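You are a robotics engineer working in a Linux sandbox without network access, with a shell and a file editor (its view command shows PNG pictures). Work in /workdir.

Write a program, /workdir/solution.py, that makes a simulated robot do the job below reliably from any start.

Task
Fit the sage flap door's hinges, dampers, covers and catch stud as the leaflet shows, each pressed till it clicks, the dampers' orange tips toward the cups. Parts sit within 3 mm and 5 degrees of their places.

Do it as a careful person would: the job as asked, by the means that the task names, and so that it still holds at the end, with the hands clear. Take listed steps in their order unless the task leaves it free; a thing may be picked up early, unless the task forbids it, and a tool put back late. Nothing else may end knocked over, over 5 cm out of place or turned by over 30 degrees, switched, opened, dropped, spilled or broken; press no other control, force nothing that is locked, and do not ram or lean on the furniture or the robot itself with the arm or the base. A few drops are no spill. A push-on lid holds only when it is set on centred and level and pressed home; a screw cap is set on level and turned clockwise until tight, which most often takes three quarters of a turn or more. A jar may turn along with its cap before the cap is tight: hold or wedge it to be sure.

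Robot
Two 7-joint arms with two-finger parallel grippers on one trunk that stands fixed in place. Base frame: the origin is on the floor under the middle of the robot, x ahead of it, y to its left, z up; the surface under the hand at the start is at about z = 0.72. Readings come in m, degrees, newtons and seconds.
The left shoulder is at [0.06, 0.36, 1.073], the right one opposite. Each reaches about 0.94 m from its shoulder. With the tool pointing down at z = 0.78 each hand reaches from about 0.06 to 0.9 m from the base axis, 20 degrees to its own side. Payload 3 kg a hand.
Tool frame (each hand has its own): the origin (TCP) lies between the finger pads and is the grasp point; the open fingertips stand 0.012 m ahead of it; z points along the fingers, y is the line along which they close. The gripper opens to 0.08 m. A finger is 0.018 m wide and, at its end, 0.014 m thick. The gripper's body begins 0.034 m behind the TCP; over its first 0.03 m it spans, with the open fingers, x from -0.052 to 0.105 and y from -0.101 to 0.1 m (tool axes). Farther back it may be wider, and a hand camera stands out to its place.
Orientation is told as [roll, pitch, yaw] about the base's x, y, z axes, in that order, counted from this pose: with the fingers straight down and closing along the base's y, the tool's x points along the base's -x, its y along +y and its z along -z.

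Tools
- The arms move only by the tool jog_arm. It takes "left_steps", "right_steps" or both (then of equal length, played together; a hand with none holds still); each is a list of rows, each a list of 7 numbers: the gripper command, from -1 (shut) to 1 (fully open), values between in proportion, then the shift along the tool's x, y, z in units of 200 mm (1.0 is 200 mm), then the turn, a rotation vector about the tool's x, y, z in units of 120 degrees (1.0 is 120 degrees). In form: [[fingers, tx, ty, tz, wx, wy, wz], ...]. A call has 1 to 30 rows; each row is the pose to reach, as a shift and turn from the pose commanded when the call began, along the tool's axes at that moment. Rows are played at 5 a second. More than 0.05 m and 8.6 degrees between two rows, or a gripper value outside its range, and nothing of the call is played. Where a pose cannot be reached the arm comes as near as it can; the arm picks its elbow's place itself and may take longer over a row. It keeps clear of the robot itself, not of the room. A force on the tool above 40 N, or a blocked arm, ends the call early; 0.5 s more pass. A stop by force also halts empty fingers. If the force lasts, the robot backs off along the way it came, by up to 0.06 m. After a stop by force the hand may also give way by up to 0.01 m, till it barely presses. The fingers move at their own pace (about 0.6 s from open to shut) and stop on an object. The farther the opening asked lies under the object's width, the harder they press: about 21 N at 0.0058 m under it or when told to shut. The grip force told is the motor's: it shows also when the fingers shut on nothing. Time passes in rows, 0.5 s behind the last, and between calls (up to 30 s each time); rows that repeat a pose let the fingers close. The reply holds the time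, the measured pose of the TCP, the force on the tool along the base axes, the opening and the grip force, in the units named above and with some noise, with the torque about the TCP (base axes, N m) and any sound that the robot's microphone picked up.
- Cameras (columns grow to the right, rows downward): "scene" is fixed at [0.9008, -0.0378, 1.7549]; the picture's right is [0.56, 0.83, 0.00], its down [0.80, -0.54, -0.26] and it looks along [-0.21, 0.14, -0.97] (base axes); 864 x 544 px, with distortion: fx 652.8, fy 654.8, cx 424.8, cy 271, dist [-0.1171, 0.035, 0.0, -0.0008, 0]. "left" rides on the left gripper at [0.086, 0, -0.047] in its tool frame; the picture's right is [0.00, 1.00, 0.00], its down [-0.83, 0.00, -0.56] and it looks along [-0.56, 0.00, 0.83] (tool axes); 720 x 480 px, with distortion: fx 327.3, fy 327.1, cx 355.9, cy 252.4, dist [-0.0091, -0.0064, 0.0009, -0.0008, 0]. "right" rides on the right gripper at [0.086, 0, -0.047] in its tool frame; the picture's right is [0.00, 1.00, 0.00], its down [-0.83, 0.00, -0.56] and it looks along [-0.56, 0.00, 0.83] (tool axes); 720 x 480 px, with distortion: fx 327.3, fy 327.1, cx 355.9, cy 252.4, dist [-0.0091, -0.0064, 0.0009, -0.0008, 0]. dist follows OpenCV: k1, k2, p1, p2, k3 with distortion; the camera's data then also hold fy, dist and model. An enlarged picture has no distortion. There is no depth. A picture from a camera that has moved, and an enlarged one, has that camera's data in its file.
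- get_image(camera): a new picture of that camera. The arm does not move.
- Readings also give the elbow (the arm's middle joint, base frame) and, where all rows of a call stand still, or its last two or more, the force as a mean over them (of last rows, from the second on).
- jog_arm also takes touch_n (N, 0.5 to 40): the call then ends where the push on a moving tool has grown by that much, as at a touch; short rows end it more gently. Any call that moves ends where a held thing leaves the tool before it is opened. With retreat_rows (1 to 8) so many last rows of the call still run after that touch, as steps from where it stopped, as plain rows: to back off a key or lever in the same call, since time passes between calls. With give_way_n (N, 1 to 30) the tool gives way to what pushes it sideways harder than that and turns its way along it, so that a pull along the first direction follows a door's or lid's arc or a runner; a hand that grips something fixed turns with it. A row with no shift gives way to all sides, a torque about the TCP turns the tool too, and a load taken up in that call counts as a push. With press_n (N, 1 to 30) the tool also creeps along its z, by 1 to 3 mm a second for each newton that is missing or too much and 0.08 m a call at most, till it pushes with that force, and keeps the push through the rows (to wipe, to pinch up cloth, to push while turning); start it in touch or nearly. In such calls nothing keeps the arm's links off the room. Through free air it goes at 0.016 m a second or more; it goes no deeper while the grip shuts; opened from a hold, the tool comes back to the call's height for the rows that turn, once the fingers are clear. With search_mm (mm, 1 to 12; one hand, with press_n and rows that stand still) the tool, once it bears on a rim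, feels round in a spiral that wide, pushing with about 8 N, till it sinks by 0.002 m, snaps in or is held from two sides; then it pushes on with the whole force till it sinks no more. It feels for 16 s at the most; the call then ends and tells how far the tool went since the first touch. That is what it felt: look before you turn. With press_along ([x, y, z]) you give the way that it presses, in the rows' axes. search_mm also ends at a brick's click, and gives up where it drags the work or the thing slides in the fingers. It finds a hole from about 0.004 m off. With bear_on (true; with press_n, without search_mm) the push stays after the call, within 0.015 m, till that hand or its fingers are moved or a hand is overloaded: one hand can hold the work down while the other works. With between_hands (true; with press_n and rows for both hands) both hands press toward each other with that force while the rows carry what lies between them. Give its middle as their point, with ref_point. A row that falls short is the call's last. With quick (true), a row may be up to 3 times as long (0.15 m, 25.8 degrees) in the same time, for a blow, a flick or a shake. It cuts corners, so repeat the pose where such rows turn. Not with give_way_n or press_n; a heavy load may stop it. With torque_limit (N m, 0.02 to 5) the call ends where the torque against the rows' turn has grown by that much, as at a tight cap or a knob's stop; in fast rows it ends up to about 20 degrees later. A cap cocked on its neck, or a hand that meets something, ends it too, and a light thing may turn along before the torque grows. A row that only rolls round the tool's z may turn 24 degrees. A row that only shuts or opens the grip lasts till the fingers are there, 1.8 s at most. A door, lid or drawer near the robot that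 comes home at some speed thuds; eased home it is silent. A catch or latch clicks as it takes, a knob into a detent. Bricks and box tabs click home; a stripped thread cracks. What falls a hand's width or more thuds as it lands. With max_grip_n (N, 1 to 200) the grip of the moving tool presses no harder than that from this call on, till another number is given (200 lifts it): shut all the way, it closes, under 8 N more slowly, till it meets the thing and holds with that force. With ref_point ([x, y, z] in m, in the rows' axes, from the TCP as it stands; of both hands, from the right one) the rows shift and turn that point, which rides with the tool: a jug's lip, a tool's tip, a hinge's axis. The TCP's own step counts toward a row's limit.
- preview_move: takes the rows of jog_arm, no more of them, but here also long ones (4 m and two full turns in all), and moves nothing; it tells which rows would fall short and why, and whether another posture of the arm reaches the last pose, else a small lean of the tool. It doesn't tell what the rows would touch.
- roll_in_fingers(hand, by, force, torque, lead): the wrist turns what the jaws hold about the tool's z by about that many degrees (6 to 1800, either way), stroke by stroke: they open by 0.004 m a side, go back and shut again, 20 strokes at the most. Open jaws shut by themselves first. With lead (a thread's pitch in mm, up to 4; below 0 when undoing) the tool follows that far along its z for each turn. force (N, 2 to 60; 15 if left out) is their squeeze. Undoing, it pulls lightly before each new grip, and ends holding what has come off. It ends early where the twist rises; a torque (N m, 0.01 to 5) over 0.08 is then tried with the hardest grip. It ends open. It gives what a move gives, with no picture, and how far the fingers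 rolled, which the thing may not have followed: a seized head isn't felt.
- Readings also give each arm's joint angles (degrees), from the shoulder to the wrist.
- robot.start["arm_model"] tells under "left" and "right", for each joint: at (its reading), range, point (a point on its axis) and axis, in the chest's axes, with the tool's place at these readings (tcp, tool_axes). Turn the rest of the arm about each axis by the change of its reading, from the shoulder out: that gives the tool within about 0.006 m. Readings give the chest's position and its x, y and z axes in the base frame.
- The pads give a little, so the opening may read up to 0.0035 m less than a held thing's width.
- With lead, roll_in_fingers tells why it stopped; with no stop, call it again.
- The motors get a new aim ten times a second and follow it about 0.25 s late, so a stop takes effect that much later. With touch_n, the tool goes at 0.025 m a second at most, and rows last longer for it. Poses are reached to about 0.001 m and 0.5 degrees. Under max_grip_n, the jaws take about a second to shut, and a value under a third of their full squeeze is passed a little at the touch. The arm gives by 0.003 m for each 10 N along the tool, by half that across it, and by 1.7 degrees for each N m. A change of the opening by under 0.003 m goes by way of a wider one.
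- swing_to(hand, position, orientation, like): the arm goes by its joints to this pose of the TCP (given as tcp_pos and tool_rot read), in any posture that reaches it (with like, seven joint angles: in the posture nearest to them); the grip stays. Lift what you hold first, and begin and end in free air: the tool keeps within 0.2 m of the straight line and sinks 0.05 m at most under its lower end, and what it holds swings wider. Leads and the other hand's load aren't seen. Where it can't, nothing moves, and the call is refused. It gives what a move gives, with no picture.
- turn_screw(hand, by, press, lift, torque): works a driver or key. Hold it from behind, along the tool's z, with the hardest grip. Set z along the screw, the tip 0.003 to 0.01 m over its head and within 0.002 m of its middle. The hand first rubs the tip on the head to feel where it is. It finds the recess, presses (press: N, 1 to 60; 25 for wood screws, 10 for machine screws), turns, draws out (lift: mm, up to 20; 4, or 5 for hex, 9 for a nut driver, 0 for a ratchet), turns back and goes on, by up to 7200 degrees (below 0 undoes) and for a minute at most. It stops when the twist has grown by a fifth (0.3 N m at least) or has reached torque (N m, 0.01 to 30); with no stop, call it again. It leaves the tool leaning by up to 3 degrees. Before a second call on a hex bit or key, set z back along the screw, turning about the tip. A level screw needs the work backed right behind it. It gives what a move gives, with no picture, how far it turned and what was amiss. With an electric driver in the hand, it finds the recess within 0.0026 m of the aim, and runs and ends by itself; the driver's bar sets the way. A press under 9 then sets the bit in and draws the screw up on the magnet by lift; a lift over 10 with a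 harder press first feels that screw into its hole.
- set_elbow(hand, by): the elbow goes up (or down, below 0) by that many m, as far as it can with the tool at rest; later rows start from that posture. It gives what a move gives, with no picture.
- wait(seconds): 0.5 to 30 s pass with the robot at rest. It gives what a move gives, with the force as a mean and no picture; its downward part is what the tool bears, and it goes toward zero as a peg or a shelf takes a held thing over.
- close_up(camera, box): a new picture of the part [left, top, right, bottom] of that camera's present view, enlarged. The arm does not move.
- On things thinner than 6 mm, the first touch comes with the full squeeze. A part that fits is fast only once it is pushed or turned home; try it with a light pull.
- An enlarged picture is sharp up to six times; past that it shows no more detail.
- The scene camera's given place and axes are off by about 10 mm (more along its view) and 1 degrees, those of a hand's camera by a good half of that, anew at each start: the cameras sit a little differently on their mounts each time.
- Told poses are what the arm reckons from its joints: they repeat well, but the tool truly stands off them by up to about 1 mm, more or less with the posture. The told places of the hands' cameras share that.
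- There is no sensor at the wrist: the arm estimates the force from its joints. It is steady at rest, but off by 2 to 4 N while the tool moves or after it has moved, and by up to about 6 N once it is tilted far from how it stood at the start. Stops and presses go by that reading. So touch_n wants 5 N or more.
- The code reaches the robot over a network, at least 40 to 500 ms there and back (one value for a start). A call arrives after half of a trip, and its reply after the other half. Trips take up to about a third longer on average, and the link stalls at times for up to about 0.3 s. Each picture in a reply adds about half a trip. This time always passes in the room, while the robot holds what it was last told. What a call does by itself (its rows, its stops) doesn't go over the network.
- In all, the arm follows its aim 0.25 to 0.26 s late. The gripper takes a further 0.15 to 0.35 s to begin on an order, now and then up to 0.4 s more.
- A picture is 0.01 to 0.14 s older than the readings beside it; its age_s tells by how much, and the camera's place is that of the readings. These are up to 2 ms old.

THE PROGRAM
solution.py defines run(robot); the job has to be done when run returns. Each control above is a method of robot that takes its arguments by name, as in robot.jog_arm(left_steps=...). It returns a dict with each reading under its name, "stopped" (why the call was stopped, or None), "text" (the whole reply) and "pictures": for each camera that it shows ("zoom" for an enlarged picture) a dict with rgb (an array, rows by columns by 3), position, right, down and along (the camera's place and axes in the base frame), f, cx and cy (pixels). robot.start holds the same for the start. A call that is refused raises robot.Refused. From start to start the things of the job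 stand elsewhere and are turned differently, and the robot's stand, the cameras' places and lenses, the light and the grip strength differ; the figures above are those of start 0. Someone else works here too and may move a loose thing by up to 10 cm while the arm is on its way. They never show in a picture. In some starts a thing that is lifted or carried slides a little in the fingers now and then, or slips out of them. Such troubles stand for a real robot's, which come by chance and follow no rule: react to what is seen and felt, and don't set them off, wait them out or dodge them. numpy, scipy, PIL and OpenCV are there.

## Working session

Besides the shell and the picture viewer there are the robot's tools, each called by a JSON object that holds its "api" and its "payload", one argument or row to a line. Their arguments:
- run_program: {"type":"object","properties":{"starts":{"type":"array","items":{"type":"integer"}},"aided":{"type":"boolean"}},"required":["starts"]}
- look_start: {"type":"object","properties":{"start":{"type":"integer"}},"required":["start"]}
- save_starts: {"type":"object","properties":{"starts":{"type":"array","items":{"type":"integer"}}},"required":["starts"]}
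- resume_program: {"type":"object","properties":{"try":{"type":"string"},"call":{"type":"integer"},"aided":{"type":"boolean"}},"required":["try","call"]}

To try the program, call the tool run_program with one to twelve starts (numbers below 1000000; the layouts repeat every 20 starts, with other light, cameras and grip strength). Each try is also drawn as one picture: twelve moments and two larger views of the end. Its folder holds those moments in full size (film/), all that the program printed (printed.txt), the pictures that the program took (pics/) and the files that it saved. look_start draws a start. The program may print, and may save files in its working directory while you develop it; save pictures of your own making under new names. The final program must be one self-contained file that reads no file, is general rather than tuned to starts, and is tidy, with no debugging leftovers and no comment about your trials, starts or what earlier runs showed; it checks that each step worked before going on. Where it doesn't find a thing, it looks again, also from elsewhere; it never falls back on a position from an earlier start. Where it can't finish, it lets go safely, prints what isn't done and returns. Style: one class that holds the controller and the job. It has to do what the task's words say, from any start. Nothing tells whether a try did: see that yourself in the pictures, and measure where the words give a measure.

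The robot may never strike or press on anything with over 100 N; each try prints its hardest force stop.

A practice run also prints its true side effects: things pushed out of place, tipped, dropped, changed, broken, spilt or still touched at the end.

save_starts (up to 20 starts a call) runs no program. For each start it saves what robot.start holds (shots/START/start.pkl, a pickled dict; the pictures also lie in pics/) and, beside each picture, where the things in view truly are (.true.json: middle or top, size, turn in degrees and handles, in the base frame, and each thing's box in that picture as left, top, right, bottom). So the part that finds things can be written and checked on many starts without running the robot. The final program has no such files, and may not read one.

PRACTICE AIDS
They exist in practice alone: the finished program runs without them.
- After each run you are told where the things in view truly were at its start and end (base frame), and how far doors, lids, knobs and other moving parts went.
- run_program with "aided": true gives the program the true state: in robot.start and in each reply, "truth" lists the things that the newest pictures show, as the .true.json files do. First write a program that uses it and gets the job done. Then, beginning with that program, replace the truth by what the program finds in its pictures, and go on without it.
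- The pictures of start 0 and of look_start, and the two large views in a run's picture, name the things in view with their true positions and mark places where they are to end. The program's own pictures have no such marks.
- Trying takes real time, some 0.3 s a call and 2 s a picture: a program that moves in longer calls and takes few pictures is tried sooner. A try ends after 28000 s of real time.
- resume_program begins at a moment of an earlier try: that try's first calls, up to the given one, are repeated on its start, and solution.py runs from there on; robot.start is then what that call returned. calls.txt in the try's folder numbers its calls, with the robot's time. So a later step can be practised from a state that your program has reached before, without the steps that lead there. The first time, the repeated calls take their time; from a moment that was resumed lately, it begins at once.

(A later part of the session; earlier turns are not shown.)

```bash
cd /workdir; cat src/a_geom.py src/b_kit.py
```

```text
"""Fits the hinges, dampers, covers and catch stud of the flap door.

Things are found by laying the edges of their shapes on the pictures: roughly with the scene
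camera, then closely with the camera of the hand that works on them.
"""
import contextlib
import functools
import itertools
from types import SimpleNamespace

import cv2
import numpy as np
from numpy.linalg import norm
from scipy.spatial import KDTree
from scipy.spatial.transform import Rotation

MM = 0.001
UP = np.array([0.0, 0.0, 1.0])


# ---------------------------------------------------------------- poses (4 x 4 matrices)

def pose(position=(0, 0, 0), roll=0.0, pitch=0.0, yaw=0.0):
    matrix = np.eye(4)
    matrix[:3, :3] = Rotation.from_euler("xyz", [roll, pitch, yaw], degrees=True).as_matrix()
    matrix[:3, 3] = position
    return matrix


def twist(vector):
    """The pose given by a shift (m) and a rotation vector (rad)."""
    matrix = np.eye(4)
    matrix[:3, :3] = cv2.Rodrigues(np.asarray(vector[3:], float))[0]
    matrix[:3, 3] = vector[:3]
    return matrix


def untwist(matrix):
    return np.r_[matrix[:3, 3], Rotation.from_matrix(matrix[:3, :3]).as_rotvec()]


def inverse(matrix):
    result = np.eye(4)
    result[:3, :3] = matrix[:3, :3].T
    result[:3, 3] = -matrix[:3, :3].T @ matrix[:3, 3]
    return result


def apply(matrix, points):
    return np.asarray(points, float) @ matrix[:3, :3].T + matrix[:3, 3]


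def shifted(matrix, by):
    result = matrix.copy()
    result[:3, 3] += by
    return result


def raised(matrix, height):
    """Lifted to that height, unless it is higher already."""
    return shifted(matrix, max(0, height - matrix[2, 3]) * UP)


def turned(matrix, degrees):
    """Turned about the upright line through its origin."""
    result = matrix.copy()
    result[:3, :3] = pose(yaw=degrees)[:3, :3] @ matrix[:3, :3]
    return result


def between(a, b, share):
    return a @ twist(share * untwist(inverse(a) @ b))


def angles_of(matrix):
    """Roll, pitch and yaw in degrees."""
    return Rotation.from_matrix(matrix[:3, :3]).as_euler("xyz", degrees=True)


def yaw_of(matrix):
    return np.degrees(np.arctan2(matrix[1, 0] - matrix[0, 1], matrix[0, 0] + matrix[1, 1]))


def tilt_of(matrix):
    return np.degrees(np.arccos(np.clip(matrix[2, 2], -1, 1)))


def gap(a, b):
    """Distance (m) and angle (degrees) between two poses."""
    change = inverse(a) @ b
    return (norm(change[:3, 3]),
            np.degrees(np.arccos(np.clip((np.trace(change) - 2) / 2, -1, 1))))


def near(a, b, distance, degrees):
    return bool(np.all(np.less(gap(a, b), (distance, degrees))))


def unit(vectors):
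    vectors = np.asarray(vectors, float)
    return vectors / np.maximum(norm(vectors, axis=-1, keepdims=True), 1e-12)


def disc(radius, step, first=(1, 0, 0), second=(0, 1, 0)):
    """Shifts that fill a disc."""
    line = np.arange(-round(radius / step), round(radius / step) + 1) * step
    a, b = (v.ravel() for v in np.meshgrid(line, line))
    shifts = np.outer(a, first) + np.outer(b, second)
    return shifts[np.hypot(a, b) <= radius + step / 2]


# ---------------------------------------------------------------- shapes

def new_shape(spacing=1.5):
    """Convex pieces, given in mm, with sample points along the edges that a camera can see."""
    return SimpleNamespace(
        spacing=spacing,
        samples=np.zeros((0, 15)),  # point, tangent, two face normals, fillet, crease, piece
        solids=[],                  # normals and offsets of the faces of each piece
        corners=[])                 # vertices of each piece


def add_edge(shape, start, end, first, second, fillet=0.0, crease=True, piece=None):
    count = max(1, round(norm(end - start) / shape.spacing))
    points = start + np.outer((np.arange(count) + 0.5) / count, end - start)
    rest = np.r_[unit(end - start), unit(first), unit(second), fillet * MM, crease,
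                 len(shape.solids) if piece is None else piece]
    shape.samples = np.vstack([shape.samples, np.c_[points * MM, np.tile(rest, (count, 1))]])


def add_solid(shape, vertices, normals):
    shape.corners.append(vertices * MM)
    shape.solids.append((normals, (vertices @ normals.T).max(0) * MM))


def add_prism(shape, section, span, axis=2, fillet=0.0, creases=True, outlined=True):
    """A convex section, in the two other axes, drawn out along an axis."""
    along = np.eye(3)[axis]
    ring = np.insert(np.array(section, float), axis, 0, axis=1)
    faces = unit(np.cross(np.roll(ring, -1, 0) - ring, along))
    faces *= np.sign(faces[0] @ (ring[0] - ring.mean(0)))
    before = np.roll(faces, 1, 0)
    core = ring - fillet * (faces + before) / (1 + (faces * before).sum(1, keepdims=True))
    low, high = core + along * (min(span) + fillet), core + along * (max(span) - fillet)
    for k in range(len(ring) if outlined else 0):
        add_edge(shape, low[k], high[k], before[k], faces[k], fillet, creases)
        add_edge(shape, low[k - 1], low[k], before[k], -along, fillet, creases)
        add_edge(shape, high[k - 1], high[k], before[k], along, fillet, creases)
    add_solid(shape, np.vstack([ring + along * end for end in span]),
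              np.vstack([faces, along, -along]))


def add_box(shape, x, y, z, **options):
    add_prism(shape, [(x[0], y[0]), (x[1], y[0]), (x[1], y[1]), (x[0], y[1])], z, **options)


def add_lathe(shape, origin, profile, axis=2, facets=24):
    """A turned piece; profile holds (height, radius) pairs from the bottom to the top."""
    w, u, v = np.roll(np.eye(3), -axis, axis=0)

    def radial(k):
        return u * np.cos(2 * np.pi * k / facets) + v * np.sin(2 * np.pi * k / facets)

    def point(level, k):
        return np.asarray(origin) + w * profile[level][0] + radial(k) * profile[level][1]

    def normal(band, k):
        if band < 0 or band == len(profile) - 1:
            return -w if band < 0 else w
        rise, widening = np.subtract(profile[band + 1], profile[band])
        return unit(radial(k) * rise - w * widening)

    places = list(itertools.product(range(len(profile)), range(facets)))
    for level, k in places:
        add_edge(shape, point(level, k), point(level, k + 1),
                 normal(level - 1, k + 0.5), normal(level, k + 0.5), crease=False)
        if level + 1 < len(profile):
            add_edge(shape, point(level, k), point(level + 1, k),
                     normal(level, k - 0.5), normal(level, k + 0.5), crease=False)
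    add_solid(shape, np.array([point(*place) for place in places]),
              np.array([w, -w] + [radial(k * facets / 12) for k in range(12)]))


def add_hole(shape, centre, radius, facets=24):
    """The rim of a hole in a level face."""
    angles = 2 * np.pi * np.arange(facets + 1) / facets
    rim = np.c_[np.cos(angles), np.sin(angles), 0 * angles] * radius
    for a, b in zip(rim, rim[1:]):
        add_edge(shape, centre + a, centre + b, UP, -a - b, piece=-1)


def merged(things):
    """One shape made of these (shape, pose) pairs."""
    whole = new_shape()
    for shape, at in things:
        samples = shape.samples.copy()
        samples[:, :12] = (samples[:, :12].reshape(-1, 4, 3) @ at[:3, :3].T).reshape(-1, 12)
        samples[:, :3] += at[:3, 3]
        samples[samples[:, 14] >= 0, 14] += len(whole.solids)
        whole.samples = np.vstack([whole.samples, samples])
        for piece, (normals, _) in zip(shape.corners, shape.solids):
            add_solid(whole, apply(at, piece) / MM, normals @ at[:3, :3].T)
    return whole


def corners(shape, at):
    return apply(at, np.vstack(shape.corners))


def hides(shape, points, eye, owners=-1):
    """Which points lie behind one of the pieces, seen from eye; all in the shape's frame."""
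    rays = unit(eye - points)
    hidden = np.zeros(len(points), bool)
    for piece, (normals, offsets) in enumerate(shape.solids):
        room = offsets - 0.15 * MM - points @ normals.T
        rate = rays @ normals.T
        rate[np.abs(rate) < 1e-9] = 1e-9
        enter = np.where(rate < 0, room / rate, 0).max(1)
        leave = np.where(rate > 0, room / rate, np.inf).min(1)
        hidden |= (np.maximum(enter, 0) < leave) & (owners != piece)
    return hidden


def outline(shape, eye):
    """Points and tangents of the edge samples that show toward eye, in the shape's frame."""
    point, tangent, first, second = np.split(shape.samples[:, :12], 4, axis=1)
    fillet, crease, piece = shape.samples[:, 12:].T
    ray = unit(eye - point)
    a, b = (first * ray).sum(1), (second * ray).sum(1)
    rim = a * b <= 0
    bulge = np.where(rim[:, None], first * np.abs(b)[:, None] + second * np.abs(a)[:, None],
                     first + second)
    point = point + unit(bulge) * fillet[:, None]
    shown = np.flatnonzero(rim | ((a > 0) & (crease > 0)))
    shown = shown[~hides(shape, point[shown], eye, piece[shown])]
    return point[shown], tangent[shown]


def resting(shape, roll, pitch, height):
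    """The shape's pose where it lies, turned like this, on a level plane at that height."""
    at = pose(roll=roll, pitch=pitch)
    points = corners(shape, at)
    return shifted(at, np.r_[-(points.min(0) + points.max(0))[:2] / 2, height - points[:, 2].min()])


# ---------------------------------------------------------------- pictures

def new_view(rgb, f, centre, camera, cover=()):
    """An undistorted picture; cover holds (shape, pose) of what may stand in the way."""
    return SimpleNamespace(rgb=rgb, f=f, centre=np.array(centre, float), pose=camera,
                           size=np.array(rgb.shape[1::-1]), cover=list(cover), slopes={}, maps={})


def camera_of(picture):
    axes = np.array([picture["right"], picture["down"], picture["along"]]).T
    camera = pose(picture["position"])
    camera[:3, :3] = Rotation.from_matrix(axes).as_matrix()
    return camera


def project(view, points):
    local = apply(inverse(view.pose), points)
    return view.centre + view.f * local[..., :2] / np.maximum(local[..., 2:], 1e-3)


def scale(view, point):
    """Pixels to the metre at that point."""
    return view.f / max(apply(inverse(view.pose), point)[2], 1e-3)


def inside(view, pixels, margin=3):
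    return ((pixels > margin) & (pixels < view.size - 1 - margin)).all(-1)


def ground(view, pixels, height):
    """Where the rays through these pixels meet a level plane."""
    flat = (np.asarray(pixels, float) - view.centre) / view.f
    rays = np.concatenate([flat, np.ones_like(flat[..., :1])], -1) @ view.pose[:3, :3].T
    return view.pose[:3, 3] + rays * (height - view.pose[2, 3]) / rays[..., 2:]


def crop(view, points, margin):
    """The part of a view that shows these points, with a margin (m) round them."""
    pixels, rim = project(view, points), margin * scale(view, points.mean(0))
    low = np.clip(pixels.min(0) - rim, 0, view.size - 8).astype(int)
    high = np.clip(pixels.max(0) + rim, low + 8, view.size).astype(int)
    return new_view(view.rgb[low[1]:high[1], low[0]:high[0]], view.f, view.centre - low,
                    view.pose, view.cover)


def plan_view(views, middle, radius, grain):
    """Views taken from one point, joined and turned to look straight down; grain is the size of
    a pixel on the bench. What none of them shows is black."""
    eye, size = views[0].pose[:3, 3], round(2 * radius / grain)
    plan = new_view(np.zeros((size, size, 3), np.uint8), (eye[2] - middle[2]) / grain,
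                    size / 2 - (middle - eye)[:2] * [1, -1] / grain, pose(eye, roll=180),
                    views[0].cover)

    def rays(view):
        lens = np.array([[view.f, 0, view.centre[0]], [0, view.f, view.centre[1]], [0, 0, 1]])
        return view.pose[:3, :3] @ np.linalg.inv(lens)

    for view in views:
        cv2.warpPerspective(np.maximum(view.rgb, 1), np.linalg.solve(rays(view), rays(plan)),
                            (size, size), plan.rgb, cv2.INTER_LINEAR | cv2.WARP_INVERSE_MAP,
                            cv2.BORDER_TRANSPARENT)
    return plan


def piece_hull(view, piece, at):
    return cv2.convexHull(np.int32(np.round(project(view, apply(at, piece)))))


def silhouette(view, things, margin=0.0):
    """The pixels that show these (shape, pose) pairs or lie within margin (m) of them."""
    mask = np.zeros(view.rgb.shape[:2], np.uint8)
    for shape, at in things:
        rim = round(2 * margin * scale(view, at[:3, 3]))
        for piece in shape.corners:
            hull = piece_hull(view, piece, at)
            cv2.fillConvexPoly(mask, hull, 1)
            if rim:
                cv2.polylines(mask, [hull], True, 1, rim)
    return mask > 0


def slopes_of(view, blur):
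    """Slopes of brightness and of two colour differences, and the light level around."""
    blur = max(1.0, 2 ** (round(2 * np.log2(blur)) / 2))
    if blur not in view.slopes:
        red, green, blue = cv2.split(view.rgb.astype(np.float32))
        grey = (red + green + blue) / 3
        planes = cv2.merge([grey, 1.3 * (red - blue), 2.0 * (green - (red + blue) / 2)])
        planes = cv2.GaussianBlur(planes, (0, 0), blur) * (2.5 * blur / 8)
        level = cv2.blur(grey, (2 * round(2 * blur) + 3,) * 2) + 14
        view.slopes[blur] = cv2.Sobel(planes, -1, 1, 0), cv2.Sobel(planes, -1, 0, 1), level
    return view.slopes[blur]


def crispness(gx, gy, nx, ny):
    """The slope across a normal, less that along it."""
    across, along = (np.sqrt(np.einsum("...k,...k->...", g, g))
                     for g in (gx * nx + gy * ny, gy * nx - gx * ny))
    return np.maximum(across - along, 0)


def edge_maps(view, blur):
    """For each of twelve normals, a thinned map of how much each place looks like such an edge."""
    thin = max(1, int(blur))
    if thin not in view.maps:
        gx, gy, level = (plane[::thin, ::thin] for plane in slopes_of(view, blur))
        values = [crispness(gx, gy, np.float32(np.cos(angle)), np.float32(np.sin(angle)))
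                  for angle in np.arange(12) * np.pi / 12]
        view.maps[thin] = np.array([np.pad(v / (v + 0.25 * level), (0, 1)) for v in values])
    return view.maps[thin], thin


def edges(view, shape, at):
    """The shape's visible edge samples: points (own frame), pixels and normals."""
    eye = view.pose[:3, 3]
    points, tangents = outline(shape, apply(inverse(at), eye))
    world = apply(at, points)
    pixels = project(view, world)
    along = project(view, apply(at, points + 1e-4 * tangents)) - pixels
    keep = inside(view, pixels) & (norm(along, axis=1) > 0.3e-4 * scale(view, at[:3, 3]))
    for other, where in view.cover:
        back = inverse(where)
        keep &= ~hides(other, apply(back, world), apply(back, eye))
    return points[keep], pixels[keep], unit(along[keep, ::-1] * [-1, 1])


def match(view, shape, at, reach):
    """Pairs each visible edge sample with the likeliest picture edge within reach (m). Gives the
    samples, the planes through the camera and those edges, and how clear the edges are."""
    points, pixels, normals = edges(view, shape, at)
    if not len(points):
        return points, np.zeros((0, 3)), np.zeros(0)
    span = max(reach * scale(view, apply(at, points.mean(0))), 2.5)
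    tries = np.linspace(-span, span, 25)
    where = np.float32(pixels[:, None] + tries[:, None] * normals[:, None])
    gx, gy, level = (cv2.remap(plane, where, None, cv2.INTER_LINEAR)
                     for plane in slopes_of(view, span / 6))
    value = crispness(gx, gy, *np.float32(normals.T[..., None, None]))
    value = value / np.maximum(level.mean(1, keepdims=True), 14)
    before, here, after = value[:, :-2], value[:, 1:-1], value[:, 2:]
    worth = (here > before) * (here >= after) * here / (here + 0.15)
    best = (worth * np.exp(-1.5 * (tries[1:-1] / span) ** 2)).argmax(1)
    before, here, after, worth = (v[np.arange(len(best)), best]
                                  for v in (before, here, after, worth))
    fine = np.clip(0.5 * (after - before) / np.maximum(2 * here - before - after, 1e-6), -1, 1)
    found = pixels + (tries[best + 1] + fine * (tries[1] - tries[0]))[:, None] * normals
    return points, np.c_[normals, -(normals * (found - view.centre)).sum(1) / view.f], worth


def misfit(relative, points, planes):
    """How far (m) the samples lie off their planes, and the slopes of that by the shape's pose."""
    own = planes @ relative[:3, :3]
    return (planes * apply(relative, points)).sum(1), np.c_[own, np.cross(points, own)]


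def weights(off, worth, reach):
    return worth ** 2 / (1 + (off / (0.35 * reach)) ** 2) / reach ** 2


def firmness(shift, turn, frame=np.eye(4)):
    """The weight of a belief that a pose is off by no more than these mm and degrees along and
    about the axes of frame."""
    axes = np.kron(np.eye(2), frame[:3, :3])
    return axes @ np.diag(np.r_[np.multiply(shift, MM), np.radians(turn)] ** -2.0) @ axes.T


def agreement(view, shape, at, within=0.5 * MM):
    """How well the shape's edges lie on edges of the picture, from 0 to 1."""
    points, planes, worth = match(view, shape, at, 2.5 * within)
    off = misfit(inverse(view.pose) @ at, points, planes)[0]
    return (worth * np.exp(-0.5 * (off / within) ** 2)).sum() / max(len(worth), 25)


def closedness(view, shape, at):
    """1 where the picture has edges on all sides of the shape, 0 where one side has none."""
    points, planes, worth = match(view, shape, at, 1.75 * MM)
    pixels, normals = project(view, apply(at, points)), planes[:, :2]
    outward = np.sign((normals * (pixels - pixels.sum(0) / max(len(pixels), 1))).sum(1))
    angles = np.arange(8) * np.pi / 4
    flanks = (normals @ [np.cos(angles), np.sin(angles)]).T * outward > 0.85
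    return min([1] + [worth[flank].mean() / 0.3 for flank in flanks if flank.sum() > 7])


def fit(views, shape, guess, firm, reaches):
    """Moves the shape till its edges lie on the pictures' edges; reaches are in mm."""
    at, axes = guess, np.kron(np.eye(2), guess[:3, :3])
    firm = axes.T @ firm @ axes
    for reach in np.repeat(reaches, 2) * MM:
        matches = [match(view, shape, at, reach) for view in views]
        for _ in range(3):
            normal, pull = firm.copy(), firm @ untwist(inverse(guess) @ at)
            for view, (points, planes, worth) in zip(views, matches):
                off, slopes = misfit(inverse(view.pose) @ at, points, planes)
                weight = weights(off, worth, reach)
                normal += slopes.T @ (slopes * weight[:, None])
                pull += slopes.T @ (weight * off)
            at = at @ twist(-np.linalg.solve(normal, pull))
    return at


def calibrated(views, seen, door, shape):
    """Makes views from a hand camera agree, given the shape's pose as each one shows it. Gives the
    correction of the camera's place and the shape's true pose."""
    told, guess, correction = [view.pose for view in views], door, np.eye(4)
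    firm = np.zeros((12, 12))
    firm[:6, :6], firm[6:, 6:] = firmness((50, 50, 0.3), (0.3, 0.3, 5)), firmness([10] * 3, [1] * 3)
    for reach in np.array([3, 2, 2, 1.4, 1.4, 1]) * MM:
        matches = [match(view, shape, at, reach) for view, at in zip(views, seen)]
        for step in range(6):
            normal = firm.copy()
            pull = firm @ np.r_[untwist(inverse(guess) @ door), untwist(correction)]
            for camera, (points, planes, worth) in zip(told, matches):
                relative = inverse(camera @ correction) @ door
                off, slopes = misfit(relative, points, planes)
                slopes = np.c_[slopes, -planes, np.cross(planes, apply(relative, points))]
                weight = weights(off * (step > 1), worth, reach)
                normal += slopes.T @ (slopes * weight[:, None])
                pull += slopes.T @ (weight * off)
            change = -np.linalg.solve(normal, pull)
            door, correction = door @ twist(change[:6]), correction @ twist(change[6:])
        seen = [door] * len(views)
        for view, camera in zip(views, told):
            view.pose = camera @ correction
    return correction, door


def shift_scores(view, shape, at, shifts, step):
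    """How much of the shape's edges lies near edges of the picture, for each shift."""
    _, pixels, normals = edges(view, shape, at)
    if len(pixels) < 15:
        return np.zeros(len(shifts))
    some = np.linspace(0, len(pixels) - 1, min(len(pixels), 150)).astype(int)
    maps, thin = edge_maps(view, 0.55 * step * scale(view, at[:3, 3]))
    middle = apply(at, shape.corners[0].mean(0))
    moved = project(view, middle + shifts) - project(view, middle)
    column, row = (np.clip(np.int32(np.rint(np.float32(pixels[some, k, None] / thin)
                                            + np.float32(moved[:, k] / thin))),
                           -1, maps.shape[2 - k] - 1) for k in (0, 1))
    normal = np.rint(np.arctan2(*normals[some].T[::-1]) * 12 / np.pi).astype(int) % 12
    return maps[normal[:, None], row, column].mean(0)


def scan(views, shape, guesses, shifts, step):
    """Scores and poses of the best places for each guess among shifts that lie step (m) apart."""
    ranked = []
    for at in guesses:
        score = sum(shift_scores(view, shape, at, shifts, step) for view in views)
        for _ in range(2 * score.any()):
            best = score.argmax()
            ranked.append((score[best], shifted(at, shifts[best])))
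            score[norm(shifts - shifts[best], axis=1) < 2.5 * step] = 0
    return ranked


def leading(ranked, count, step):
    """The best poses of a scan that aren't much the same."""
    chosen = []
    for _, at in sorted(ranked, key=lambda entry: -entry[0]):
        if not any(near(at, other, 2 * step, 16) for other in chosen):
            chosen.append(at)
            if len(chosen) == count:
                break
    return chosen


def best_fit(views, shape, guesses, firm, reaches=(3, 2, 1.4, 1, 0.7)):
    """The best of the fits from several guesses: its agreement and its pose."""
    fits = [fit(views, shape, guess, firm, reaches) for guess in guesses]
    marks = [np.mean([agreement(view, shape, at, 0.7 * reaches[-1] * MM) for view in views])
             for at in fits]
    return max(zip(marks, fits), key=lambda entry: entry[0], default=(0.0, None))


def locate(view, shape, guesses, shifts, firm):
    """The agreement and the pose of a shape that lies within these shifts of one of the guesses,
    most likely at the first."""
    ranked = sorted(scan([view], shape, guesses, shifts, 1.5 * MM), key=lambda entry: -entry[0])
    expected = best_fit([view], shape, guesses[:1], firm)
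    found = best_fit([view], shape, [at for _, at in ranked[:8]], firm)
    return found if found[0] > expected[0] + 0.04 else expected


# ---------------------------------------------------------------- the kit and the bench
# The door's origin is the middle of its top face, with the cup holes toward +y. A hinge's origin
# is the middle of its cup, level with the door's face, with its arm along +y. A clip's origin is
# the middle of the face that rests on the hinge's arm; the stud's is the middle under its head.

BENCH_Z, MAT_Z, RACK_Z, DOOR_Z = 0.72, 0.722, 0.738, 0.7408
CUPS = [np.array([side * 115.0, 68.5, 0]) for side in (-1, 1)]
STUD_HOLE = np.array([0, -62.0, 0])
RACK_CUPS = [np.array([0, y, 0.0]) for y in (-75, 55)]
ARM_TOP = 23.3


def add_hinge_holes(shape, cup):
    add_hole(shape, cup, 17.5)
    for side in (-1, 1):
        add_hole(shape, cup + [side * 22.75, -9.5, 0], 4.15, facets=16)


def add_board(shape, width, depth, thickness):
    """A board of which only the top face's rim counts as an edge."""
    rim = np.array([(-1, -1, 0), (1, -1, 0), (1, 1, 0), (-1, 1, 0)]) * [width / 2, depth / 2, 0]
    for k in range(4):
        add_edge(shape, rim[k - 1], rim[k], UP, np.cross(rim[k] - rim[k - 1], UP), crease=False)
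    add_prism(shape, rim[:, :2], (-thickness, 0), outlined=False)


def door_shape():
    shape = new_shape(4.0)
    add_box(shape, (-180, 180), (-90, 90), (-18.8, 0))
    shape.spacing = 1.5
    for cup in CUPS:
        add_hinge_holes(shape, cup)
    add_hole(shape, STUD_HOLE, 4.15, facets=16)
    return shape


def rack_shape():
    """The board that holds the hinges, with a rest for each one's arm."""
    shape = new_shape(4.0)
    add_board(shape, 80, 287, 18)
    for cup in RACK_CUPS:
        add_hinge_holes(shape, cup)
        add_box(shape, (-21, 21), (cup[1] + 65, cup[1] + 75), (0, 10.3), creases=False)
    add_hole(shape, np.array([0, -124.0, 0]), 4.15, facets=16)
    return shape


def leaflet_shape():
    """The slanted stand; its origin is the middle of its low edge, on the bench."""
    shape = new_shape(6.0)
    wedge = [(0, 0), (306, 0), (265, 147), (0, 3)]
    add_prism(shape, wedge, (-210, 210), axis=0, outlined=False)
    sheet = np.array([(-210, 0, 3), (210, 0, 3), (210, 265, 147), (-210, 265, 147)], float)
    for k in range(4):
        add_edge(shape, sheet[k - 1], sheet[k], UP, UP, piece=0)
    return shape


def hinge_shape():
    """The arm with its three ribs, two wings with their dowels, the cup and the knuckle."""
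    shape = new_shape()
    add_box(shape, (-8.9, 8.9), (5, 78.2), (10.3, ARM_TOP), fillet=0.8)
    for y in (7.4, 38.3, 75.1):
        rib = [(y - 1.1, ARM_TOP), (y + 1.1, ARM_TOP), (y + 0.45, 26.7), (y - 0.45, 26.7)]
        add_prism(shape, rib, (-9, 9), axis=0, creases=False)
    for side in (-1, 1):
        add_box(shape, (side * 15, side * 30.8), (-17.4, -1), (0, 1.4), fillet=0.3)
        add_lathe(shape, (side * 22.75, -9.5, 0), [(-10, 2.5), (-8, 3.8), (0, 3.8)], facets=12)
    add_lathe(shape, (0, 0, 0), [(-11.5, 15.8), (-9.5, 17.3), (1.3, 17.3)])
    add_box(shape, (-7, 7), (0, 12), (8, 20.5), outlined=False)
    add_hole(shape, np.array([0, 0, 1.3]), 15.4)
    return shape


def clip_shape(length, height, legs, fillet):
    """A body with two legs that straddle a hinge's arm."""
    shape, ends = new_shape(1.0), (-length / 2, length / 2)
    add_box(shape, (-12.15, 12.15), ends, (0, height), fillet=fillet, creases=False)
    leg = [(9.3, 0), (12.15, 0), (12.15, -legs), (10.8, -legs), (9.3, 2.3 - legs)]
    for side in (-1, 1):
        add_prism(shape, [(side * x, z) for x, z in leg], ends, axis=1, creases=False)
    return shape


def damper_shape():
    shape = clip_shape(27, 14.3, 8.7, 2.1)
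    rod, tip = [(-21.5, 2.8), (-13.5, 2.8)], [(-25.6, 3), (-24.6, 4), (-22.5, 4), (-21.5, 3)]
    for profile in (rod, tip):
        add_lathe(shape, (0, 0, 9.2), profile, axis=1, facets=12)
    return shape


def stud_shape():
    shape = new_shape(1.0)
    add_lathe(shape, (0, 0, 0), [(0, 8), (1, 9), (10, 9), (11, 8)])
    add_lathe(shape, (0, 0, 0), [(-9, 2.2), (-6, 3.8), (0, 3.8)], facets=16)
    return shape


DOOR, RACK, LEAFLET = door_shape(), rack_shape(), leaflet_shape()
SHAPES = {"hinge": hinge_shape(), "damper": damper_shape(),
          "cover": clip_shape(33, 4, 10.85, 1.4), "stud": stud_shape()}

# Roll and pitch of each way in which a part can lie, the right way up first; how many of them are
# usual; the ways in which it may lean on something; and the step in which it is sought.
RESTS = {"hinge": [(-19, 0), (-4, 0), (180, 0), (0, 130), (0, -130), (-38, 0),
                   (-19, 35), (-19, -35)],
         "damper": [(0, 0), (180, 0), (0, 90), (0, -90), (-90, 0), (51, 0)],
         "cover": [(0, 0), (180, 0), (0, 90), (90, 0)],
         "stud": [(0, 0), (180, 0), (90, 0), (57, 0)]}
USUAL = {"hinge": 2, "damper": 1, "cover": 1, "stud": 4}
ALL_ROUND = [(roll, pitch) for pitch in range(-75, 76, 25)
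             for roll in np.arange(0, 359, 360 / round(14 * np.cos(np.radians(pitch))))]
LEANS = {"hinge": list(itertools.product(range(-45, 31, 12),
                                         [*range(-45, 46, 15), *range(90, 271, 45)])),
         "damper": ALL_ROUND, "cover": ALL_ROUND, "stud": [(30, 0), (120, 0), (150, 0)]}
STEPS = {"hinge": 3 * MM, "damper": 2 * MM, "cover": 2 * MM, "stud": 2 * MM}

# The colour of each piece of a part, where it tells anything.
PAINT = {"hinge": ["grey"] + [None] * 9, "damper": ["slate", "slate", "slate", None, "orange"],
         "cover": ["black"] * 3, "stud": ["brass", "pale"]}

# The seats on the door in the leaflet's order, and the turns that leave a part the same.
SITES = [SimpleNamespace(name=f"{kind} {number}", kind=kind, seat=pose((cup + on_hinge) * MM))
         for kind, on_hinge in (("hinge", 0), ("damper", [0, 22.85, ARM_TOP]),
                                ("cover", [0, 56.7, ARM_TOP]))
         for number, cup in enumerate(CUPS, 1)]
SITES.append(SimpleNamespace(name="stud", kind="stud", seat=pose(STUD_HOLE * MM)))
SAME = {"hinge": [0], "damper": [0], "cover": [0, 180], "stud": range(0, 360, 30)}
```

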